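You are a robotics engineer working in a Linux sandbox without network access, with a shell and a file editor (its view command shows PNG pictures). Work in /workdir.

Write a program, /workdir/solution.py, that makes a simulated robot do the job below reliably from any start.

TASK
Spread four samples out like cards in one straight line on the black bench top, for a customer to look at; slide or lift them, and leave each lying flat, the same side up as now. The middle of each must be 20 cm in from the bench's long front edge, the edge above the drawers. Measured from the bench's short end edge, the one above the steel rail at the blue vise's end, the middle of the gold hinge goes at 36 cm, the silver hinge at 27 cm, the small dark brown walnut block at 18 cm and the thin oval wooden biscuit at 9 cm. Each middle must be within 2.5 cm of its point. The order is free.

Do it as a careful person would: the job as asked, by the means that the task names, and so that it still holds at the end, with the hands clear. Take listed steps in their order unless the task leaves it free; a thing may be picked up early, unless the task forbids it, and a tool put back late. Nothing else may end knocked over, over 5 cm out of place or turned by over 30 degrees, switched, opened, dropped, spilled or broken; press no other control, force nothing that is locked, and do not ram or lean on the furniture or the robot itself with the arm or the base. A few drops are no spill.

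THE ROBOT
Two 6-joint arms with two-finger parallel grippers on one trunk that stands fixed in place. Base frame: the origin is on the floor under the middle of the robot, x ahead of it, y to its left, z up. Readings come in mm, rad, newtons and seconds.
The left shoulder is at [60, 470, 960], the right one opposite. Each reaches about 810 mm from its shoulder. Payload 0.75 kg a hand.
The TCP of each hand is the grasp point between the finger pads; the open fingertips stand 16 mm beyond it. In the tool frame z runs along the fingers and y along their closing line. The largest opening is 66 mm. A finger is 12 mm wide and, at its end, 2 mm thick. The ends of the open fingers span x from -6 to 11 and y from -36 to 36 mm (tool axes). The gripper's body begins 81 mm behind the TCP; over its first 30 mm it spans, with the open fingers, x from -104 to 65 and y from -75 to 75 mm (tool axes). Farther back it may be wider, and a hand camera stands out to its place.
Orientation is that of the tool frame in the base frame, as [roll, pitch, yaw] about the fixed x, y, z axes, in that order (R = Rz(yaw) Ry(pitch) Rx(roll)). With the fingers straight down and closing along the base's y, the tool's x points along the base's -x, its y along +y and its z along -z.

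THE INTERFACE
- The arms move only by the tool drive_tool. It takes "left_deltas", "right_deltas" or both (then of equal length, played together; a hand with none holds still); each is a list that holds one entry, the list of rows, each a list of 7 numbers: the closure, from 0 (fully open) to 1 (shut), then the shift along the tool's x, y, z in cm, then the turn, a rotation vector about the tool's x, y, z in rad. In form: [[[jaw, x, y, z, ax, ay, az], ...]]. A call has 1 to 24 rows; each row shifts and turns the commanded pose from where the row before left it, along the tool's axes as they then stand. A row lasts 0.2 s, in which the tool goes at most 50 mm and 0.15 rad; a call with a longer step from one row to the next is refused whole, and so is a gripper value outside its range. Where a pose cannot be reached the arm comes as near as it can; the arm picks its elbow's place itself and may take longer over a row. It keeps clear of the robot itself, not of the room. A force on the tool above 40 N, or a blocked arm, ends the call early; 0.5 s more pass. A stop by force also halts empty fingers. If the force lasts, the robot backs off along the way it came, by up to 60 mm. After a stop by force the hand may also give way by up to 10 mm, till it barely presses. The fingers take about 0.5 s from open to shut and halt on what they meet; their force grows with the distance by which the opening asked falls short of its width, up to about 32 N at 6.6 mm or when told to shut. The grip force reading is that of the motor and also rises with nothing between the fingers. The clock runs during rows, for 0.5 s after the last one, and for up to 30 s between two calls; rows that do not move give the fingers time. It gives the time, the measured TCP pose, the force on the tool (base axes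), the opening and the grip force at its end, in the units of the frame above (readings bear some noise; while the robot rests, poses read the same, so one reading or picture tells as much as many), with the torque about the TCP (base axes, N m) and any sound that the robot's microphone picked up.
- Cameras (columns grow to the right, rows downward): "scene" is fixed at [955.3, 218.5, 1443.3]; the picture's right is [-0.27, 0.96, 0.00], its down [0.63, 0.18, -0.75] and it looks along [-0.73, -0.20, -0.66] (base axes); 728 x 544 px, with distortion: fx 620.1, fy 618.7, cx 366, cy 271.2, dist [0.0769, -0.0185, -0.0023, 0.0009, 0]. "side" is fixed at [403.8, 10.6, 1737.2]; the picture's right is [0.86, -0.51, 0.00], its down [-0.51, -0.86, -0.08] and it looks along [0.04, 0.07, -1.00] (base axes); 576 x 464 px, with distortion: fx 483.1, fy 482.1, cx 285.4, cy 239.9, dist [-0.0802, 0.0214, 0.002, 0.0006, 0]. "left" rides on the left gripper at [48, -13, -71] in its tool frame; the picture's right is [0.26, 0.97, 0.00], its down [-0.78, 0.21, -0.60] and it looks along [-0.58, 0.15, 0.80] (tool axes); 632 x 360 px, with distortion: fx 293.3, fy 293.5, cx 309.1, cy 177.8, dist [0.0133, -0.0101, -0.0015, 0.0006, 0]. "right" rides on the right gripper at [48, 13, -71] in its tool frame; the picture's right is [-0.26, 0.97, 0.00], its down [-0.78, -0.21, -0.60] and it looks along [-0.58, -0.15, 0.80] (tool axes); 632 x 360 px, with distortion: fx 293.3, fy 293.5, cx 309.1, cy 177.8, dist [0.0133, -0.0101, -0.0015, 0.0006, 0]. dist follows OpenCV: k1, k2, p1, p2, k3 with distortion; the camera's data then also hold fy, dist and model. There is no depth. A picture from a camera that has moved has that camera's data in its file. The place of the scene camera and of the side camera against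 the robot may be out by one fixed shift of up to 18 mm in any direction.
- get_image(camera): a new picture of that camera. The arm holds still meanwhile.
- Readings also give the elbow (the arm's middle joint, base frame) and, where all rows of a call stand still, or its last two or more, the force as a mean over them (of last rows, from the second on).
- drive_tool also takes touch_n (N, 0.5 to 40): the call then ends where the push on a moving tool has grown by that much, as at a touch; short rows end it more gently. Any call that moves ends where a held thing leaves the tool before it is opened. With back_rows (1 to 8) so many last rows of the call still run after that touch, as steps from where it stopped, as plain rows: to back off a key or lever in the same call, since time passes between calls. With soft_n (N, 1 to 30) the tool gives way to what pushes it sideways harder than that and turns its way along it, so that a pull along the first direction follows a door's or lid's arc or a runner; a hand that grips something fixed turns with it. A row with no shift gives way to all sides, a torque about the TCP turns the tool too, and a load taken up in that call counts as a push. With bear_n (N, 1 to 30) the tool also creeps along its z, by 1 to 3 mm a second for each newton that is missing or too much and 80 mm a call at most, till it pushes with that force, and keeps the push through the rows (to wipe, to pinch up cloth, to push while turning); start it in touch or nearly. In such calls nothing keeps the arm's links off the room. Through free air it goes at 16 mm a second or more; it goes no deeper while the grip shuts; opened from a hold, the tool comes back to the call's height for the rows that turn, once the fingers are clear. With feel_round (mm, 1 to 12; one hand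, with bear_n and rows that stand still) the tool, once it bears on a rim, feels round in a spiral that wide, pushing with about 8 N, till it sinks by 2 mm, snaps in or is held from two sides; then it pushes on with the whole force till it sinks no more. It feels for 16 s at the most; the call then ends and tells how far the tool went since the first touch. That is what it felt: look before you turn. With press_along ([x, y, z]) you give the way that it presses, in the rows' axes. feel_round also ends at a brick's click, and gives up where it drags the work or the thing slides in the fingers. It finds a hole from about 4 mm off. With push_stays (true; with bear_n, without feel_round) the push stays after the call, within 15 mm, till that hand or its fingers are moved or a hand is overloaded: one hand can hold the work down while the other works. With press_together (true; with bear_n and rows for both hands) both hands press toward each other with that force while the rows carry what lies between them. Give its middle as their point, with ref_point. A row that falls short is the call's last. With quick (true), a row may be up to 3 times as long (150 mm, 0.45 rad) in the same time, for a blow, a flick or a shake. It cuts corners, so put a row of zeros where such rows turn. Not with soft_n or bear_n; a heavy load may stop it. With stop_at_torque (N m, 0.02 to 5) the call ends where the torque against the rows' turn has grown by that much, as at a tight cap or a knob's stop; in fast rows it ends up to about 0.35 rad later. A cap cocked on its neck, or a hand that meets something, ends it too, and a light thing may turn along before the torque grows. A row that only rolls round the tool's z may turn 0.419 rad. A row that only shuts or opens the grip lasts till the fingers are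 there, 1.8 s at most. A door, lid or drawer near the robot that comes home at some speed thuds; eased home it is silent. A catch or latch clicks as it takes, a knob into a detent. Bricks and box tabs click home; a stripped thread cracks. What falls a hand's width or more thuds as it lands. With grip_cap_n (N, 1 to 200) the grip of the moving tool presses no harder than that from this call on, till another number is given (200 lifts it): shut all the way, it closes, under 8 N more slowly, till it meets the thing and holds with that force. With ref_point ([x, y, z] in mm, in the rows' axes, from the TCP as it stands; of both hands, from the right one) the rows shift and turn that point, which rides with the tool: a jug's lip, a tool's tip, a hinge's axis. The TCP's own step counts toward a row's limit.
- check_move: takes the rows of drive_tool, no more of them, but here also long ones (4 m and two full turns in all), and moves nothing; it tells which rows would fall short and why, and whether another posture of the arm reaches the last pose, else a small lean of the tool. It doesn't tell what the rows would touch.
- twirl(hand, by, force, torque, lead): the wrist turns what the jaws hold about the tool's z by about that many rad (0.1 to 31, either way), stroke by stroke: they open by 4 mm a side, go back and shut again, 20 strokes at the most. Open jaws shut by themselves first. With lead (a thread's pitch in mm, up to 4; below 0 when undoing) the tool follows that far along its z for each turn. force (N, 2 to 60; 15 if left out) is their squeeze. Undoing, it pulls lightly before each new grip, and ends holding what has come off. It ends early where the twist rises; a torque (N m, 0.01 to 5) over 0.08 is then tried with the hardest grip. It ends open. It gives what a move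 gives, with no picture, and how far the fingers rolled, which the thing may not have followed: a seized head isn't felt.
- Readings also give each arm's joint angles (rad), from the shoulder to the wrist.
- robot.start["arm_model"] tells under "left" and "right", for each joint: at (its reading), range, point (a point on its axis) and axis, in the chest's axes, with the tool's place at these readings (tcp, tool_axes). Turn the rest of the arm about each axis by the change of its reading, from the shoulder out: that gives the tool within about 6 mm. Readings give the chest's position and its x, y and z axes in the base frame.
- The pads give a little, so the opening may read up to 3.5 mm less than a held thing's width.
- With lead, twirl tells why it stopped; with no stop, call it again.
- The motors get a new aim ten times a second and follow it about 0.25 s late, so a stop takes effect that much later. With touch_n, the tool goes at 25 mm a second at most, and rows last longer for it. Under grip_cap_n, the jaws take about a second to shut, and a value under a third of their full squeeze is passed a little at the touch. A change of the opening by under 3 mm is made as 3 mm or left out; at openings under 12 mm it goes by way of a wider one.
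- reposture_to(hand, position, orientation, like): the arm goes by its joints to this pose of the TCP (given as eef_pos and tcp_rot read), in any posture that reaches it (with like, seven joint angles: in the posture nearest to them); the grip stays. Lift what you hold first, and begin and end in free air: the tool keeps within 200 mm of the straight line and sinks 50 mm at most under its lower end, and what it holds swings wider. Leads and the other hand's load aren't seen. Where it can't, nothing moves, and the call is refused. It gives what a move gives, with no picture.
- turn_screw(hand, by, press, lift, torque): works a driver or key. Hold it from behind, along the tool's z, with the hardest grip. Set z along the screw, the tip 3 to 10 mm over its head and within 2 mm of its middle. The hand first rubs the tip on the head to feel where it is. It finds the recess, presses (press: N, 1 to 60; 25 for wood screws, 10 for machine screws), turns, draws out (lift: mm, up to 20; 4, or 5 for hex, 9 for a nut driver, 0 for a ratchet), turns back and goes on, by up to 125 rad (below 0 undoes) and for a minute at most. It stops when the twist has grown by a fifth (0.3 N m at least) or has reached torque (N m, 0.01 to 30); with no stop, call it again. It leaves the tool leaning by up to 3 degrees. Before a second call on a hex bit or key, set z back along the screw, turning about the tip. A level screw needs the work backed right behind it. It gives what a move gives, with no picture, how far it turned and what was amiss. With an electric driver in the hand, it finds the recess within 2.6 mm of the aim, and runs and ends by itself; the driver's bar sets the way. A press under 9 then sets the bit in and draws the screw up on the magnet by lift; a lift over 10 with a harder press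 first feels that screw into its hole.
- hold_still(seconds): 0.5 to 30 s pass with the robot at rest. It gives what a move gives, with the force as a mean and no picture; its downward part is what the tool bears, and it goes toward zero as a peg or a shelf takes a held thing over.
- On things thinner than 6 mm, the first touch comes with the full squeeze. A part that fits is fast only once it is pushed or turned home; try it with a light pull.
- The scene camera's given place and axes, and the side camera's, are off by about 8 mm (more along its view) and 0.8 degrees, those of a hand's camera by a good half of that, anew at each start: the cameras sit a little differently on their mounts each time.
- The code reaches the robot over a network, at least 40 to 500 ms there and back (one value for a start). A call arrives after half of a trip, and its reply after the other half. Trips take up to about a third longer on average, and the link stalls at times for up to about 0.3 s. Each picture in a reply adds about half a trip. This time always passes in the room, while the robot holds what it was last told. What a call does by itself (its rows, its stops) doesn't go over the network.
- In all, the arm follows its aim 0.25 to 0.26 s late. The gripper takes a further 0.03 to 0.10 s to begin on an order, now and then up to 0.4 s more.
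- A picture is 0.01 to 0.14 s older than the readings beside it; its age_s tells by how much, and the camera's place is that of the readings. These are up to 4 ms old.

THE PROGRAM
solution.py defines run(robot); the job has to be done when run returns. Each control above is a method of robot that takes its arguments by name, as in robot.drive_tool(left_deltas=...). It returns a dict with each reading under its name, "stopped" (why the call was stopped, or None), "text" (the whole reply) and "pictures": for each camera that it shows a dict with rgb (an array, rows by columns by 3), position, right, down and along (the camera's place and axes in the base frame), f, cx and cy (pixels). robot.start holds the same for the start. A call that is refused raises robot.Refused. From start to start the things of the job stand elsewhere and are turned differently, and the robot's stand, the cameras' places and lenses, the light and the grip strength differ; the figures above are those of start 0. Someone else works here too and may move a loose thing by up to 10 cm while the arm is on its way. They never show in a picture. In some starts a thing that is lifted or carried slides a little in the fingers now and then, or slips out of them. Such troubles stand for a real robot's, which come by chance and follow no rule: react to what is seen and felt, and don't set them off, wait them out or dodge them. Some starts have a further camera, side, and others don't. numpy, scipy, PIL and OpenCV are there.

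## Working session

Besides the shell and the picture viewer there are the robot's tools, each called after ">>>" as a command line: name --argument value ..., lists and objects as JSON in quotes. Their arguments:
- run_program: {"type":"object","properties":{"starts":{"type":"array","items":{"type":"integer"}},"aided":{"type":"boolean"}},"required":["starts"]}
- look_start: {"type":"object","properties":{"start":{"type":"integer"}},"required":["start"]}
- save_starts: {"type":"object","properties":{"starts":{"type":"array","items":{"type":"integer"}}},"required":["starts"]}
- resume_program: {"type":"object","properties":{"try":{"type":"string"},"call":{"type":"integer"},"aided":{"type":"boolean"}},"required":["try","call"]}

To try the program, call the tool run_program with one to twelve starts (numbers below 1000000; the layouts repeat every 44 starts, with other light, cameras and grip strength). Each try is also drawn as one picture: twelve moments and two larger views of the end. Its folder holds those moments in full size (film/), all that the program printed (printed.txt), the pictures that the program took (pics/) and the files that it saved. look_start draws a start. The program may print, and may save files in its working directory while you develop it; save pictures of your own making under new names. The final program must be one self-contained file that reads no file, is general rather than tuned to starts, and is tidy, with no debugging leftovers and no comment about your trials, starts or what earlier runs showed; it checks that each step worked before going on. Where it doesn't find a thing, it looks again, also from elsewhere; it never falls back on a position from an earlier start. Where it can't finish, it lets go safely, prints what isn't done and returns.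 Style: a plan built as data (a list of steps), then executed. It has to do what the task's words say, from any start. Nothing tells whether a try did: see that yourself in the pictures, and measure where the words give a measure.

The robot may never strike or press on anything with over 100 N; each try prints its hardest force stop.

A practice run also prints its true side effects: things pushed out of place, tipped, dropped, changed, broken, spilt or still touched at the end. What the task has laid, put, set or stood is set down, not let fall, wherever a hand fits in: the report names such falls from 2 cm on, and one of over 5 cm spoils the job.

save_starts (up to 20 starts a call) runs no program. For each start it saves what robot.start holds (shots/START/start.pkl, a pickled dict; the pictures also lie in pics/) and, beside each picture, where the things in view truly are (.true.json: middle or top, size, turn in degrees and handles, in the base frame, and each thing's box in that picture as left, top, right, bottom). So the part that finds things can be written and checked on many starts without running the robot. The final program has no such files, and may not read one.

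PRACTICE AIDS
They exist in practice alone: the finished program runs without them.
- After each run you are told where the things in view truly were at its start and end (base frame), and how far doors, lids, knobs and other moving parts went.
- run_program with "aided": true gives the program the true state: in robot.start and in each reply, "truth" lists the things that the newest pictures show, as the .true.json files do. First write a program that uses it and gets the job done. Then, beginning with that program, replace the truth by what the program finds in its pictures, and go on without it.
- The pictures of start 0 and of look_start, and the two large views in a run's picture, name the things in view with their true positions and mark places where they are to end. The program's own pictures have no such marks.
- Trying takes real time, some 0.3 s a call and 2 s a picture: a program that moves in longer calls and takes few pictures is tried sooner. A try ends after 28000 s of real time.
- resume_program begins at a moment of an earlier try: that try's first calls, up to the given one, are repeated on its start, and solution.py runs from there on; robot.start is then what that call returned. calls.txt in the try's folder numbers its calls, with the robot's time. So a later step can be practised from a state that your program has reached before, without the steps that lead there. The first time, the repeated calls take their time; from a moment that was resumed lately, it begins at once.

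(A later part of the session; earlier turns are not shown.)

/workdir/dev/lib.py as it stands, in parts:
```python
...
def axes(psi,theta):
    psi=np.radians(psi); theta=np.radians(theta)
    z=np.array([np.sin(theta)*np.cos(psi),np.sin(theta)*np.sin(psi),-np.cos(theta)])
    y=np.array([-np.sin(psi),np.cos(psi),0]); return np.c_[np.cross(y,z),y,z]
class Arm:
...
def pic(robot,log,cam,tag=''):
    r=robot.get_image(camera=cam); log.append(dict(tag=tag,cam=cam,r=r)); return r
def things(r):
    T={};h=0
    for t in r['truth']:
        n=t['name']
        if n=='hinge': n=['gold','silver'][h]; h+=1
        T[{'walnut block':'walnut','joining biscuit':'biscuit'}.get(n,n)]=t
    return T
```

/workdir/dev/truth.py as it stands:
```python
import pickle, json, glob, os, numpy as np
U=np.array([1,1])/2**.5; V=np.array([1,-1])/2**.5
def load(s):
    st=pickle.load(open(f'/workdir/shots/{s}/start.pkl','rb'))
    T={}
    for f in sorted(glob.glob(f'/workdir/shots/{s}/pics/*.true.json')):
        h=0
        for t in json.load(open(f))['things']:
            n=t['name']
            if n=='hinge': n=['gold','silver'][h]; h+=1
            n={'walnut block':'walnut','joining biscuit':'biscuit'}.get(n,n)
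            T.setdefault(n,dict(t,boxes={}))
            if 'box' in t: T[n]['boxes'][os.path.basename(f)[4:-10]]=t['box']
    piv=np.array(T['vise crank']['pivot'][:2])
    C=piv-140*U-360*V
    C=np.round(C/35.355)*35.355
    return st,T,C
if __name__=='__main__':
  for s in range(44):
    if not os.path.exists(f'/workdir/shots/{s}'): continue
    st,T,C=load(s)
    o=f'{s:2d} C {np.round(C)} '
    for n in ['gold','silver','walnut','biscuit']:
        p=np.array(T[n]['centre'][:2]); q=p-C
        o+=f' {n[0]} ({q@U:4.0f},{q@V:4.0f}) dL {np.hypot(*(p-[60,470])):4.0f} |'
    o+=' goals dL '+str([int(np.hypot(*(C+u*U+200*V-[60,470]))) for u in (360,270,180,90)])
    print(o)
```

View /workdir/dev/m1.png

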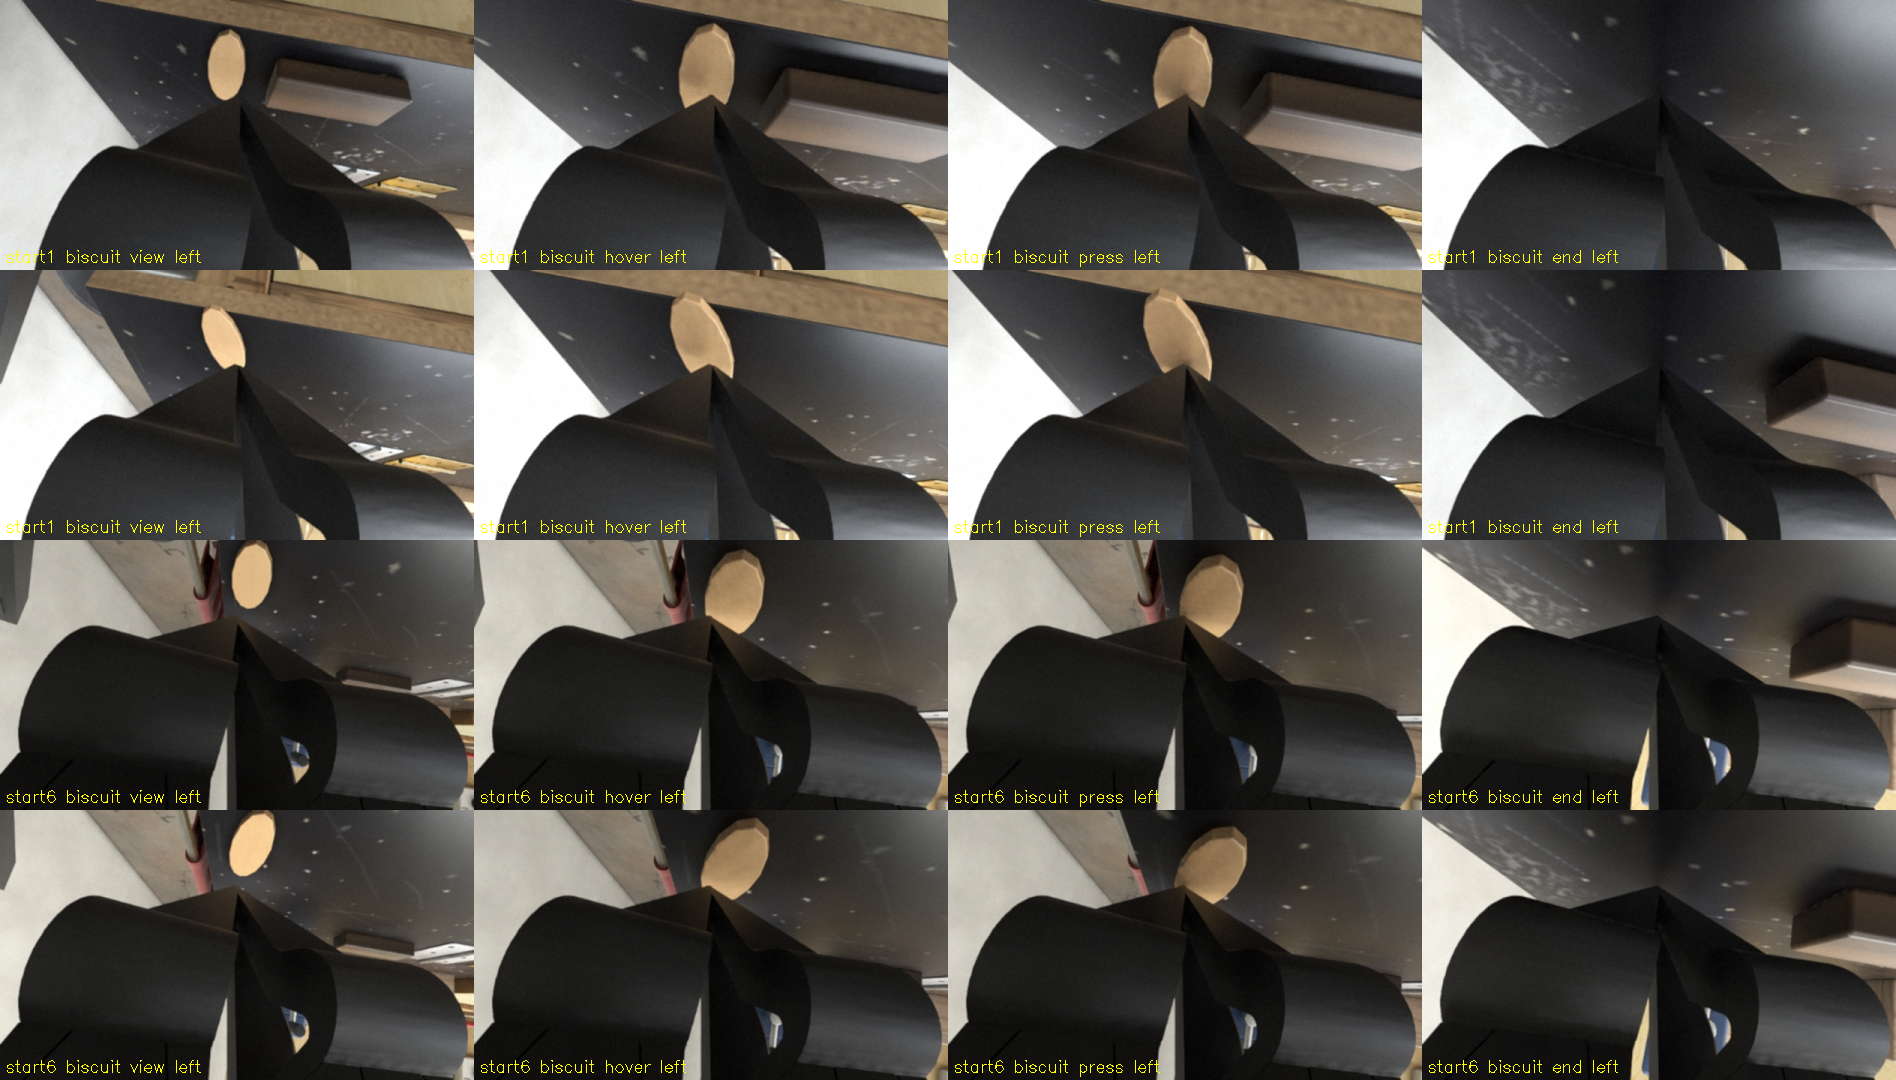

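```bash
cd /workdir; python3 - <<'E'
import sys; sys.path.insert(0,'dev')
from truth import *
from scipy.spatial.transform import Rotation as Rot
for s in range(0,40,2):
    st,T,C=load(s); o=f'{s:2d}'
    for h in ('left','right'):
        p=st['pictures'][h]; R=Rot.from_euler('xyz',st[h+'_tcp_rot']).as_matrix()
        o+=f" {np.round(R.T@(p['position']-st[h+'_eef_pos']))} {np.round(R.T@p['along'],2)} f {p['f']}"
    print(o,p['rgb'].shape,st['pictures']['scene']['f'],st['pictures']['side']['f'],st['pictures']['side']['rgb'].shape)
E
cat > solution.py <<'E'
import sys, os
sys.path.insert(0,'/workdir/dev')
from lib import *
import lib, io, contextlib
Z=np.array([0,0,1.])
def run(robot):
    log=[]
    L=Arm(robot,'left',log); Rr=Arm(robot,'right',log)
    T=things(robot.start)
    C=np.array(T['vise crank']['pivot'])-140*U-360*V; C=np.round(C/35.355)*35.355; C[2]=860
    def go(a,*k,**kw):
        with contextlib.redirect_stdout(io.StringIO()): r=a.go(*k,**kw)
        if r['stopped']: print('STOP',r['stopped'])
        return r
    go(Rr,[220,-250,1120],axes(45,15))
    pic(robot,log,'scene'); pic(robot,log,'right')
    def obj(r):
        t=things(r)['biscuit']; return np.array(t['centre']),t['yaw'],t['tilt']
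    uv=lambda p: np.round([(p-C)@U,(p-C)@V],1)
    r=go(L,L.cp+Z*5)
    for th,depth,step in ((30,22,8),(30,22,3),(30,12,8),(30,32,8),(15,22,8),(40,22,8)):
        R=axes(-50,th); tip=lambda q: q-R@[6,0,16]
        g,yaw,_=obj(r); g[2]=864; sgn=1 if uv(g)[1]<80 else -1
        g=g-V*8
        go(L,tip(g+Z*80),R,jaw=1); go(L,tip(g+Z*18))
        e=tip(g)-L.p; e[2]=0; go(L,L.cp+e)
        if np.linalg.norm(obj(L.r)[0][:2]-(g+V*8)[:2])>6: print('moved'); r=go(L,L.cp+Z*60); continue
        cp=L.cp.copy(); cp[2]=tip(g)[2]-depth
        r=go(L,cp,step=8)
        print(f'th {th} depth {depth} step {step}: z {L.p[2]-tip(g)[2]:.1f} F {L.f} obj-tip {uv(obj(r)[0])-uv(L.p+R@[6,0,16])}')
        for d in (V*20*sgn,V*25*sgn,U*15,-U*15):
            r=go(L,L.cp+d,step=step)
            print(f'      d {uv(d+C)} z {L.p[2]-tip(g)[2]:.1f} F {L.f} obj {uv(obj(r)[0])} {obj(r)[1:]} obj-tip {np.round(uv(obj(r)[0])-uv(L.p+R@[6,0,16]),1)}')
        r=go(L,L.cp+Z*90)
E
```

```text
 0 [ 47. -14. -71.] [-0.58  0.15  0.8 ] f 293.3 [ 46.  12. -71.] [-0.58 -0.15  0.8 ] f 293.3 (360, 632, 3) 620.1 483.1 (464, 576, 3)
 2 [ 47. -13. -70.] [-0.58  0.15  0.8 ] f 293.3 [ 47.  14. -71.] [-0.58 -0.15  0.8 ] f 293.3 (360, 632, 3) 553.8 586.8 (464, 576, 3)
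 4 [ 48. -14. -70.] [-0.58  0.15  0.8 ] f 293.3 [ 47.  11. -71.] [-0.58 -0.15  0.8 ] f 293.3 (360, 632, 3) 646.1 565.2 (464, 576, 3)
 6 [ 48. -11. -71.] [-0.57  0.15  0.8 ] f 293.3 [ 49.  14. -71.] [-0.58 -0.15  0.8 ] f 293.3 (360, 632, 3) 718.1 460.5 (464, 576, 3)
 8 [ 48. -11. -70.] [-0.58  0.16  0.8 ] f 293.3 [ 48.  14. -71.] [-0.58 -0.15  0.8 ] f 293.3 (360, 632, 3) 635.4 482.1 (464, 576, 3)
10 [ 47. -12. -70.] [-0.58  0.15  0.8 ] f 293.3 [ 48.  15. -71.] [-0.58 -0.15  0.8 ] f 293.3 (360, 632, 3) 622.2 586.8 (464, 576, 3)
12 [ 47. -12. -70.] [-0.58  0.15  0.8 ] f 293.3 [ 47.  14. -71.] [-0.58 -0.15  0.8 ] f 293.3 (360, 632, 3) 599.6 447.9 (464, 576, 3)
14 [ 50. -13. -70.] [-0.58  0.15  0.8 ] f 293.3 [ 49.  11. -71.] [-0.57 -0.15  0.8 ] f 293.3 (360, 632, 3) 718.1 586.8 (464, 576, 3)
16 [ 49. -14. -70.] [-0.58  0.15  0.8 ] f 293.3 [ 48.  11. -71.] [-0.58 -0.15  0.8 ] f 293.3 (360, 632, 3) 718.1 586.8 (464, 576, 3)
18 [ 50. -13. -70.] [-0.58  0.15  0.8 ] f 293.3 [ 50.  11. -71.] [-0.58 -0.15  0.8 ] f 293.3 (360, 632, 3) 718.1 487.7 (464, 576, 3)
20 [ 47. -12. -70.] [-0.58  0.15  0.8 ] f 293.3 [ 48.  14. -71.] [-0.58 -0.15  0.8 ] f 293.3 (360, 632, 3) 718.1 481.4 (464, 576, 3)
22 [ 47. -13. -70.] [-0.58  0.15  0.8 ] f 293.3 [ 47.  13. -71.] [-0.58 -0.15  0.8 ] f 293.3 (360, 632, 3) 562.6 586.8 (464, 576, 3)
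24 [ 48. -11. -70.] [-0.58  0.15  0.8 ] f 293.3 [ 49.  14. -71.] [-0.58 -0.15  0.8 ] f 293.3 (360, 632, 3) 638.7 554.2 (464, 576, 3)
26 [ 47. -12. -70.] [-0.58  0.15  0.8 ] f 293.3 [ 48.  14. -71.] [-0.58 -0.15  0.8 ] f 293.3 (360, 632, 3) 622.1 535.7 (464, 576, 3)
28 [ 49. -13. -70.] [-0.58  0.15  0.8 ] f 293.3 [ 49.  11. -71.] [-0.58 -0.15  0.8 ] f 293.3 (360, 632, 3) 712.8 586.8 (464, 576, 3)
30 [ 47. -13. -70.] [-0.58  0.15  0.8 ] f 293.3 [ 47.  13. -71.] [-0.58 -0.15  0.8 ] f 293.3 (360, 632, 3) 591.5 586.8 (464, 576, 3)
32 [ 48. -12. -70.] [-0.58  0.15  0.8 ] f 293.3 [ 49.  14. -71.] [-0.58 -0.15  0.8 ] f 293.3 (360, 632, 3) 683.3 586.8 (464, 576, 3)
34 [ 48. -13. -68.] [-0.58  0.15  0.8 ] f 293.3 [ 49.  12. -71.] [-0.58 -0.15  0.8 ] f 293.3 (360, 632, 3) 614.0 494.7 (464, 576, 3)
36 [ 48. -11. -70.] [-0.58  0.15  0.8 ] f 293.3 [ 50.  14. -71.] [-0.58 -0.15  0.8 ] f 293.3 (360, 632, 3) 718.1 586.8 (464, 576, 3)
38 [ 47. -11. -70.] [-0.58  0.15  0.8 ] f 293.3 [ 48.  15. -71.] [-0.58 -0.15  0.8 ] f 293.3 (360, 632, 3) 718.1 548.2 (464, 576, 3)
```

>>> run_program --starts '[1,6]' --aided true

```text
start 1: the program ran to its end; ended at 84 s after 58 calls; force stops 1, the hardest at 40 N; side effects: none; picture: runs/006_start1/film.png
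truly, at the start (base frame, mm): hinge middle [549.0, 89.0, 863.0], turned -45.0 degrees; side bench front strip top [795.0, 407.0, 860.0], turned -45.0 degrees; hinge middle [448.0, 137.0, 863.0], turned 45.0 degrees; walnut block middle [360.0, 107.0, 868.0], turned -45.0 degrees; joining biscuit middle [315.0, 58.0, 862.0], turned -45.0 degrees; vise crank middle [544.0, -133.0, 955.0], turned to 3960.0 degrees (shut 0.0, open 6750.0); vise jaw middle [603.0, -193.0, 972.0], slid to 44.0 (shut 0.0, open 75.0); pine block middle [658.0, 7.0, 892.0], turned -42.0 degrees
truly, at the end (base frame, mm): hinge middle [549.0, 89.0, 863.0], turned -45.0 degrees; side bench front strip top [795.0, 407.0, 860.0], turned -45.0 degrees; hinge middle [448.0, 137.0, 863.0], turned 45.0 degrees; walnut block middle [360.0, 107.0, 868.0], turned -45.0 degrees; joining biscuit middle [324.0, 48.0, 862.0], turned -59.0 degrees; vise crank middle [544.0, -133.0, 955.0], turned to 3960.0 degrees (shut 0.0, open 6750.0); pine block middle [658.0, 7.0, 892.0], turned -42.0 degrees; vise jaw middle [603.0, -193.0, 972.0], slid to 44.0 (shut 0.0, open 75.0); glue tray middle [742.0, -77.0, 866.0], turned -45.0 degrees
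truly, parts that move: vise crank turns from 0 (shut) to 6750 (open) degrees: 3960 at the start, 3960 to 3960 on the way, 3960 at the end; vise jaw slides from 0 (shut) to 75 (open) mm: 44 at the start, 44 to 44 on the way, 44 at the end; right top drawer slides from 0 (shut) to 420 (open) mm: 0 at the start, 0 to 0 on the way, 0 at the end
37.3]
      d [-15.  -0.] z -2.8 F [-2.   2.3 14.2] obj [115.2  34.6] (-50.0, 0) obj-tip [  3.7 -37.3]
th 30 depth 22 step 3: z 0.8 F [-1.2  2.  20.5] obj-tip [1.5 2.9]
      d [ 0. 20.] z 0.7 F [-11.1  14.   15.5] obj [116.6  30.3] (-52.0, 0) obj-tip [  3.2 -13.3]
STOP stopped in row 9 (left hand): the force on the tool passed its limit at 40 N (the readings are from after the stop); the commanded pose is now the measured one
      d [ 0. 25.] z -2.2 F [ 2.6 -5.6  1.9] obj [113.8  28.9] (-56.0, 0) obj-tip [  0.5 -34.8]
      d [15.  0.] z -2.9 F [ 2.  -9.7 -0.5] obj [113.8  28.9] (-56.0, 0) obj-tip [ -7.1 -35.2]
      d [-15.  -0.] z -2.7 F [-5.  10.7 -0.4] obj [113.8  28.9] (-56.0, 0) obj-tip [ -3.1 -33.5]
th 30 depth 12 step 8: z 13.7 F [ 1.2 -2.5  5.7] obj-tip [2.8 6. ]
      d [ 0. 20.] z 10.1 F [-7.8 12.1  0.8] obj [113.8  28.9] (-56.0, 0) obj-tip [  2.4 -10.1]
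      d [ 0. 25.] z 12.3 F [-8.3 11.2 -0.9] obj [113.8  28.9] (-56.0, 0) obj-tip [  1.3 -35. ]
      d [15.  0.] z 11.0 F [ 1.1 -6.1  3.9] obj [113.8  28.9] (-56.0, 0) obj-tip [-12.6 -38.3]
      d [-15.  -0.] z 10.7 F [-4.9 10.9  1.3] obj [113.8  28.9] (-56.0, 0) obj-tip [ -1.5 -35.2]
th 30 depth 32 step 8: z 1.3 F [-1.9  0.8 12.4] obj-tip [1.8 2.4]
      d [ 0. 20.] z 1.3 F [-8.6 11.6  7.2] obj [114.5  29.6] (-56.0, 0) obj-tip [  3.8 -15.7]
      d [ 0. 25.] z -2.6 F [-9.2 14.9  7.2] obj [115.2  33.1] (-57.0, 0) obj-tip [  2.2 -35. ]
      d [15.  0.] z -2.9 F [-3.6 -5.1  8.6] obj [115.2  33.1] (-57.0, 0) obj-tip [ -2.  -36.2]
      d [-15.  -0.] z -2.4 F [-0.3  6.3  4.7] obj [115.2  33.1] (-57.0, 0) obj-tip [ -2.6 -36.6]
th 15 depth 22 step 8: z 3.9 F [ 1.4 -3.2  5.9] obj-tip [0.1 7.1]
      d [ 0. 20.] z 0.6 F [-8.6 11.8  0. ] obj [115.2  37.4] (-57.0, 0) obj-tip [-1.3 -3.8]
      d [ 0. 25.] z 0.6 F [-9.3 13.3 -0.9] obj [114.5  40.9] (-57.0, 0) obj-tip [ -1.7 -24.6]
      d [15.  0.] z -1.6 F [ 4.1 -7.3  2.7] obj [114.5  40.9] (-57.0, 0) obj-tip [-16.7 -25.9]
      d [-15.  -0.] z -1.0 F [-6.2 12.9 -1.5] obj [113.   40.9] (-59.0, 0) obj-tip [ -5.8 -23.9]
th 40 depth 22 step 8: z 4.9 F [-1.9 -3.   2.7] obj-tip [-0.5  6.8]
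      d [ 0. 20.] z 2.4 F [-5.2 10.5  2.9] obj [113.   42.3] (-59.0, 0) obj-tip [ 0.8 -6.2]
      d [ 0. 25.] z 2.5 F [-5.5 10.9  2.3] obj [113.   45.2] (-59.0, 0) obj-tip [  0. -28.]
      d [15.  0.] z 2.3 F [-0.1 -4.   0.4] obj [113.   45.2] (-59.0, 0) obj-tip [-14.1 -31.2]
      d [-15.  -0.] z 2.4 F [-3.8 11.3  4.1] obj [113.   45.2] (-59.0, 0) obj-tip [ -3.2 -29. ]

start 6: the program ran to its end; ended at 77 s after 58 calls; force stops 1, the hardest at 42 N; side effects: none; picture: runs/006_start6/film.png
truly, at the start (base frame, mm): hinge middle [590.0, 147.0, 863.0], turned -45.0 degrees; side bench front strip top [831.0, 371.0, 860.0], turned -45.0 degrees; hinge middle [501.0, 78.0, 863.0], turned 45.0 degrees; walnut block middle [421.0, 34.0, 868.0], turned -45.0 degrees; joining biscuit middle [293.0, -54.0, 862.0], turned -45.0 degrees; vise crank middle [579.0, -169.0, 955.0], turned to 3960.0 degrees (shut 0.0, open 6750.0); vise jaw middle [638.0, -228.0, 972.0], slid to 44.0 (shut 0.0, open 75.0)
truly, at the end (base frame, mm): hinge middle [590.0, 147.0, 863.0], turned -45.0 degrees; side bench front strip top [831.0, 371.0, 860.0], turned -45.0 degrees; hinge middle [501.0, 78.0, 863.0], turned 45.0 degrees; walnut block middle [421.0, 34.0, 868.0], turned -45.0 degrees; joining biscuit middle [305.0, -56.0, 862.0], turned -43.0 degrees; vise crank middle [579.0, -169.0, 955.0], turned to 3960.0 degrees (shut 0.0, open 6750.0); vise jaw middle [638.0, -228.0, 972.0], slid to 44.0 (shut 0.0, open 75.0); pine block middle [693.0, -28.0, 892.0], turned -42.0 degrees; shop rag middle [483.0, -369.0, 685.0], its own corners [[379.0, -277.0, 616.0], [564.0, -471.0, 616.0], [581.0, -449.0, 618.0], [395.0, -273.0, 619.0]], 13% lying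 open
truly, parts that move: vise crank turns from 0 (shut) to 6750 (open) degrees: 3960 at the start, 3960 to 3960 on the way, 3960 at the end; vise jaw slides from 0 (shut) to 75 (open) mm: 44 at the start, 44 to 44 on the way, 44 at the end
.  -4.2]
      d [ 0. 25.] z 1.8 F [-7.7 18.5  0.2] obj [22.5 51.7] (-48.0, 0) obj-tip [ 11.9 -26.9]
      d [15.  0.] z -3.8 F [  3.1 -12.4   3.3] obj [23.2 51. ] (-45.0, 0) obj-tip [ -0.9 -30.1]
      d [-15.  -0.] z 1.4 F [-6.5 19.1  0.9] obj [23.2 51. ] (-45.0, 0) obj-tip [ 10.1 -28.6]
th 30 depth 22 step 3: z 6.0 F [ 0.8 -3.7  5.8] obj-tip [2.2 6.1]
      d [-0. 20.] z 1.7 F [-7.5 16.8  1.2] obj [23.2 51. ] (-45.0, 0) obj-tip [  1.8 -10.5]
      d [ 0. 25.] z 2.6 F [-8.6 18.1  0.2] obj [23.2 51. ] (-45.0, 0) obj-tip [  2.6 -35.8]
      d [15.  0.] z -2.2 F [ 2.6 -9.6  2.4] obj [23.2 51. ] (-45.0, 0) obj-tip [-11.6 -38.5]
      d [-15.  -0.] z 3.1 F [-7.8 18.7  0.5] obj [23.2 51. ] (-45.0, 0) obj-tip [ -0.9 -37.5]
th 30 depth 12 step 8: z 16.4 F [-0.2 -2.5  6. ] obj-tip [2.4 5.2]
      d [-0. 20.] z 12.7 F [-6.8 16.5 -0.1] obj [23.2 51. ] (-45.0, 0) obj-tip [  1.5 -11.2]
      d [ 0. 25.] z 13.1 F [-9.  18.4  0.2] obj [23.2 51. ] (-45.0, 0) obj-tip [  1.6 -36.6]
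      d [15.  0.] z 7.3 F [  3.2 -10.8   2. ] obj [23.2 51. ] (-45.0, 0) obj-tip [-12.4 -38.6]
      d [-15.  -0.] z 13.0 F [-7.4 19.4  1. ] obj [23.2 51. ] (-45.0, 0) obj-tip [ -0.7 -37.3]
th 30 depth 32 step 8: z -0.8 F [ 0.7 -2.6  7.2] obj-tip [3.1 5.2]
      d [-0. 20.] z -1.3 F [-8.  15.   2.9] obj [23.2 55.3] (-45.0, 11) obj-tip [ 4.9 -8.1]
      d [ 0. 25.] z -4.7 F [-9.3 20.1  2.5] obj [26.1 55.3] (-43.0, 0) obj-tip [  5.4 -31.5]
      d [15.  0.] z -4.9 F [ -0.2 -16.3   6.7] obj [26.1 55.3] (-43.0, 0) obj-tip [  4.5 -32.9]
      d [-15.  -0.] z -4.7 F [-7.8 19.7  1.6] obj [26.1 55.3] (-43.0, 0) obj-tip [  2.7 -32.9]
th 15 depth 22 step 8: z 7.1 F [ 0.8 -3.   5.5] obj-tip [2.5 7.1]
      d [-0. 20.] z 3.0 F [-9.8 20.1 -1.2] obj [26.1 55.3] (-43.0, 0) obj-tip [  1.6 -10.5]
      d [ 0. 25.] z 3.6 F [-11.1  25.6  -1.6] obj [26.1 55.3] (-43.0, 0) obj-tip [  2.1 -36.1]
      d [15.  0.] z -4.3 F [  9.1 -23.5   5.3] obj [26.1 55.3] (-43.0, 0) obj-tip [ -9.  -36.5]
      d [-15.  -0.] z 3.2 F [-11.1  24.9  -0.6] obj [26.1 55.3] (-43.0, 0) obj-tip [ -0.5 -36.5]
th 40 depth 22 step 8: z 7.9 F [-0.4 -3.3  5.2] obj-tip [1.9 6.7]
      d [-0. 20.] z 3.7 F [-5.8 15.   3.2] obj [26.1 55.3] (-43.0, 0) obj-tip [  1.4 -10.1]
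      d [ 0. 25.] z 4.5 F [-6.7 16.2  1.1] obj [26.1 55.3] (-43.0, 0) obj-tip [  2.9 -35.4]
      d [15.  0.] z -1.5 F [  1.7 -10.    0.7] obj [26.1 55.3] (-43.0, 0) obj-tip [-12.  -37.2]
      d [-15.  -0.] z 3.0 F [-4.3 17.2  1.3] obj [26.1 55.3] (-43.0, 0) obj-tip [ -1.1 -36.5]
```

```bash
cd /workdir; cat > dev/ov.py <<'E'
import sys,pickle,cv2,numpy as np
sys.path.insert(0,'/workdir/dev')
from lib import U,V
SIZE={'gold':(61,76,2),'silver':(61,76,2),'walnut':(30,75,16),'biscuit':(60,22,4)}
def proj(p,X):
    R=np.array([p['right'],p['down'],p['along']]); c=(X-p['position'])@R.T
    K=np.array([[p['f'],0,p['cx']],[0,p['fy'],p['cy']],[0,0,1]])
    ok=c[:,2]>20
    return cv2.projectPoints(c[ok],np.zeros(3),np.zeros(3),K,np.array(p['dist']))[0][:,0]
ims=[]
for d in sys.argv[1:]:
    log=pickle.load(open(f'/workdir/runs/{d}/log.pkl','rb')); C=log[1]['C']
    for e in log:
        if e.get('cam') in('left','right') and e['tag'] in 'ABC':
            p=e['r']['pictures'][e['cam']]; im=p['rgb'][:,:,::-1].copy()
            for n,(c,y) in e['S'].items():
                a,b,h=SIZE[n]; k=np.array([[1,1],[-1,1],[-1,-1],[1,-1]])*[a/2,b/2]@np.array([[np.cos(y),np.sin(y)],[-np.sin(y),np.cos(y)]])+c
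                cv2.polylines(im,[np.int32(proj(p,np.c_[k,np.full(4,860+h)]))],True,(0,0,255))
            for a in (U,V): cv2.polylines(im,[np.int32(proj(p,C+np.linspace(0,500,20)[:,None]*a))],False,(0,255,0))
            cv2.putText(im,d[4:]+e['tag']+e['cam'],(5,350),0,0.6,(0,255,255),1); ims.append(im)
cv2.imwrite('/workdir/dev/m1.png',np.vstack([np.hstack(ims[i:i+3]) for i in range(0,len(ims),3)]))
E
python3 dev/ov.py 005_start4 005_start6
```

```text
(no output)
```

View /workdir/dev/m1.png

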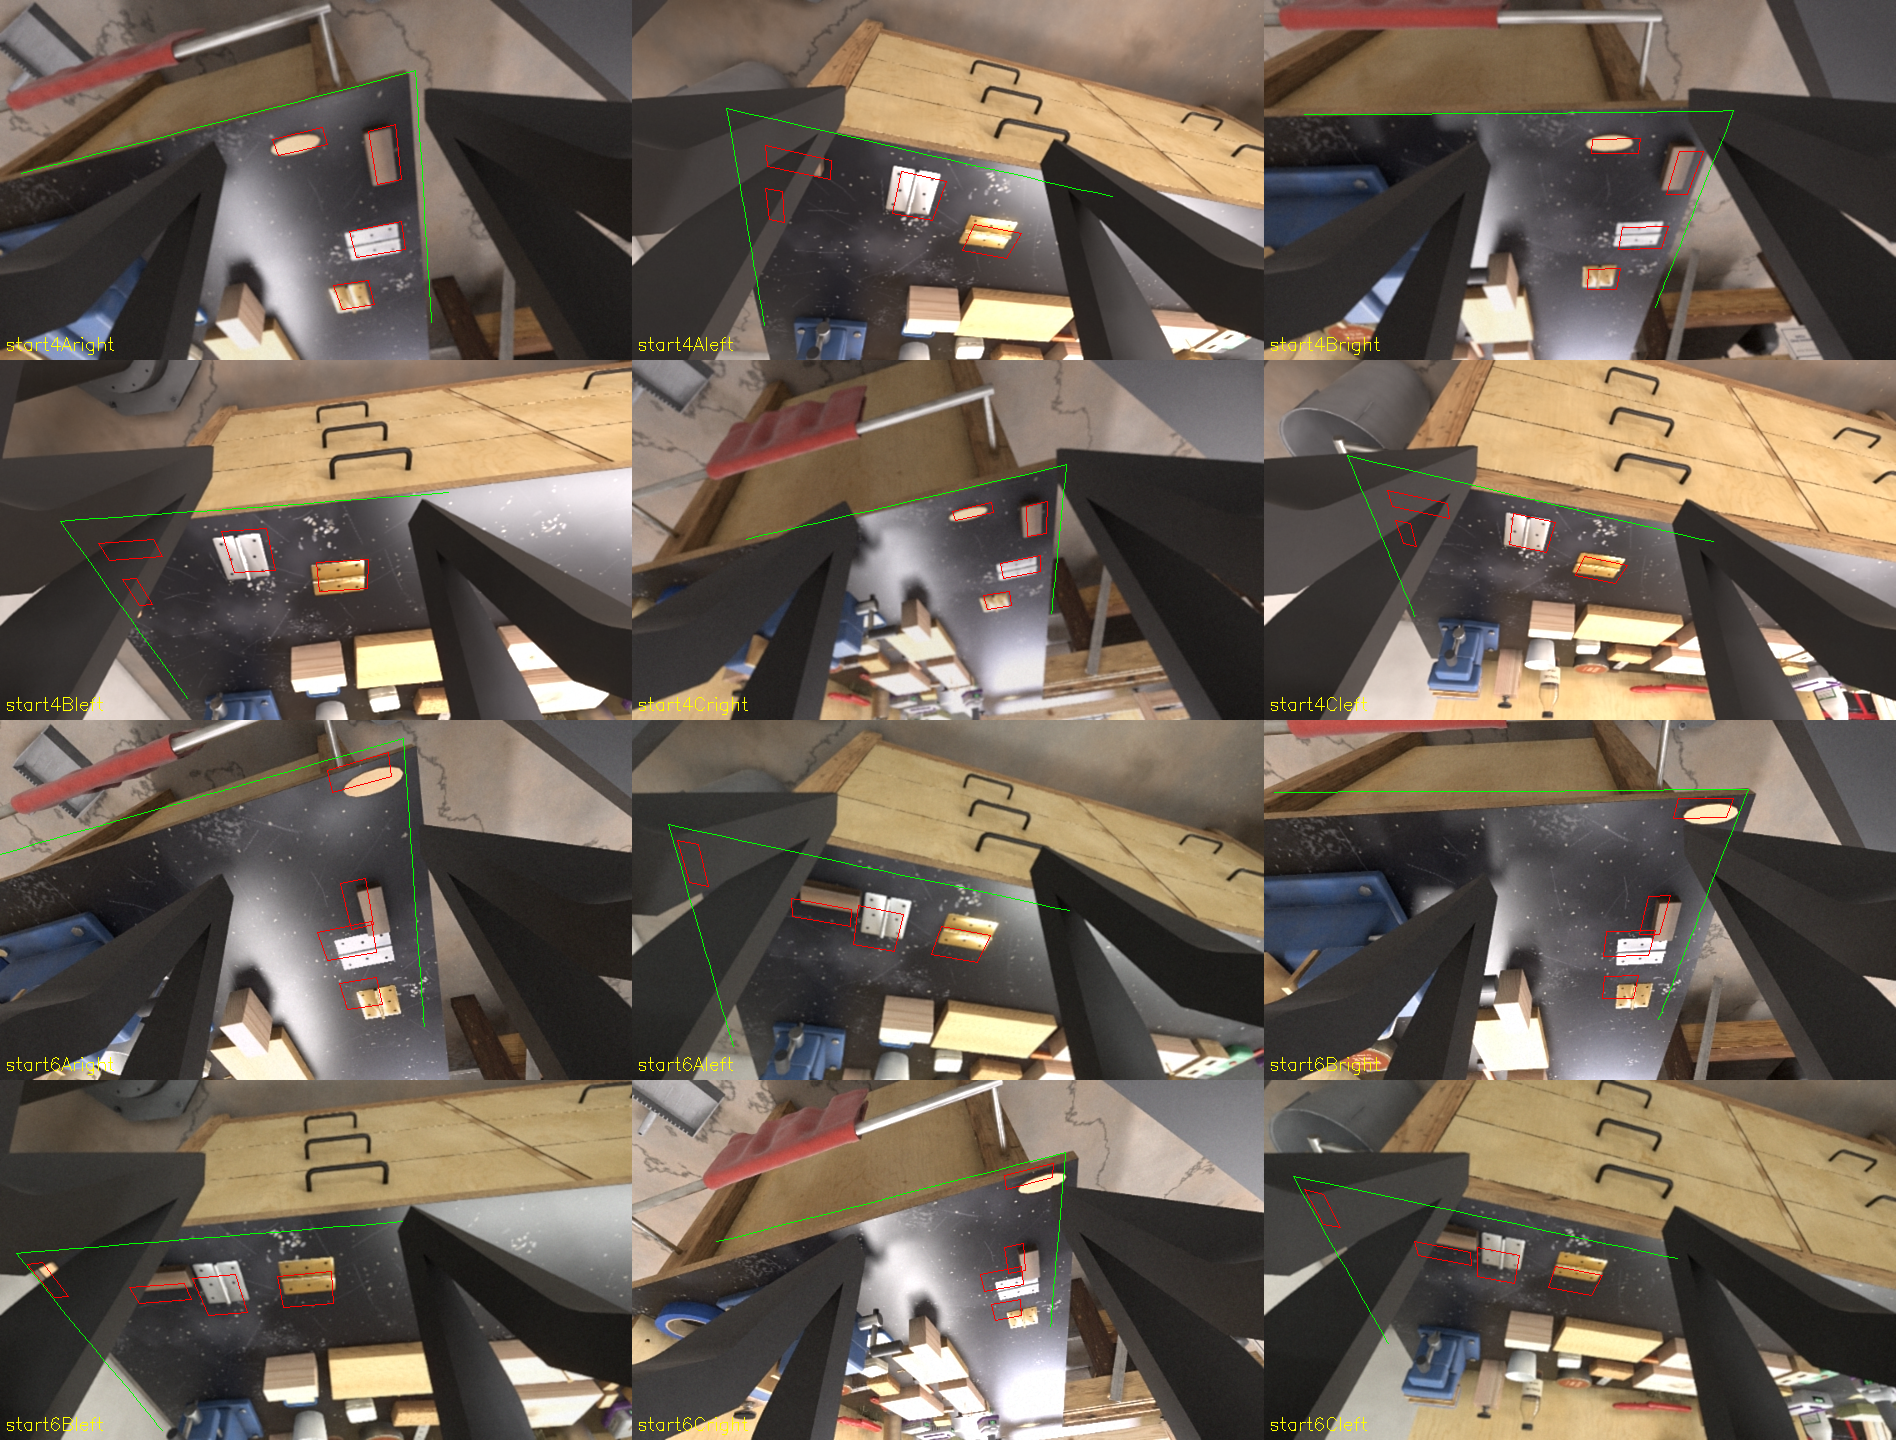

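```bash
cd /workdir; cat > dev/vis0.py <<'E'
import numpy as np, cv2
from scipy.spatial.transform import Rotation as Rot
from scipy.optimize import least_squares
BENCH_Z=860.
X0,Y0,W,H=170.,-260.,680,720
class Picture:
    def __init__(s,name,d):
        s.name=name; s.rgb=d['rgb']; s.K=np.array([[d['f'],0,d['cx']],[0,d.get('fy',d['f']),d['cy']],[0,0,1.]]); s.dist=np.array(d.get('dist',np.zeros(5)),float)
        s.R0=Rot.from_matrix(np.array([d['right'],d['down'],d['along']]).T).as_matrix(); s.t0=np.array(d['position'],float); s.fix=np.zeros(6)
    def pose(s,fix=None):
        fix=s.fix if fix is None else fix
        return Rot.from_rotvec(fix[:3]).as_matrix()@s.R0, s.t0+fix[3:]
    def rays(s,X,fix=None):
        R,t=s.pose(fix); c=(X-t)@R
        return c/np.maximum(c[...,2:],1e-3)
    def on_plane(s,rays,fix=None,z=BENCH_Z):
        R,t=s.pose(fix); d=rays@R.T
        return t+d*((z-t[2])/np.minimum(d[...,2:],-1e-3))
    def pixels(s,X):
        r=s.rays(X); x,y=np.clip(r[...,0],-1.5,1.5),np.clip(r[...,1],-1.5,1.5); k1,k2,p1,p2,k3=s.dist; q=x*x+y*y
        g=1+q*(k1+q*(k2+q*k3))
        return np.stack([s.K[0,0]*(x*g+2*p1*x*y+p2*(q+2*x*x))+s.K[0,2], s.K[1,1]*(y*g+p1*(q+2*y*y)+2*p2*x*y)+s.K[1,2]],-1)
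    def top(s,z=BENCH_Z):
        gx,gy=np.meshgrid(np.arange(W)+X0,np.arange(H)+Y0); X=np.dstack([gx,gy,np.full(gx.shape,z)])
        px=s.pixels(X).astype(np.float32)
        return cv2.remap(s.rgb,px,None,cv2.INTER_CUBIC)
E
python3 - <<'E'
import sys,pickle; sys.path.insert(0,'dev')
from vis0 import *
log=pickle.load(open('runs/005_start6/log.pkl','rb'))
P=[Picture(e['cam'],e['r']['pictures'][e['cam']]) for e in log if 'cam' in e]
sel=[P[i] for i in (0,1,6,7,8,9)]
a=[p.top() for p in sel]
def f(t):
    g=t.astype(np.float32).mean(2); g=cv2.GaussianBlur(g,(0,0),0.8)
    th=g-cv2.morphologyEx(g,cv2.MORPH_OPEN,np.ones((9,9)))
    return np.uint8(np.clip(th*6,0,255))
cv2.imwrite('dev/m1.png',np.vstack([np.hstack(a[:3]),np.hstack(a[3:])])[:,:,::-1])
b=[f(t) for t in a]
cv2.imwrite('dev/m2.png',np.vstack([np.hstack(b[:3]),np.hstack(b[3:])]))
E
```

```text
(no output)
```

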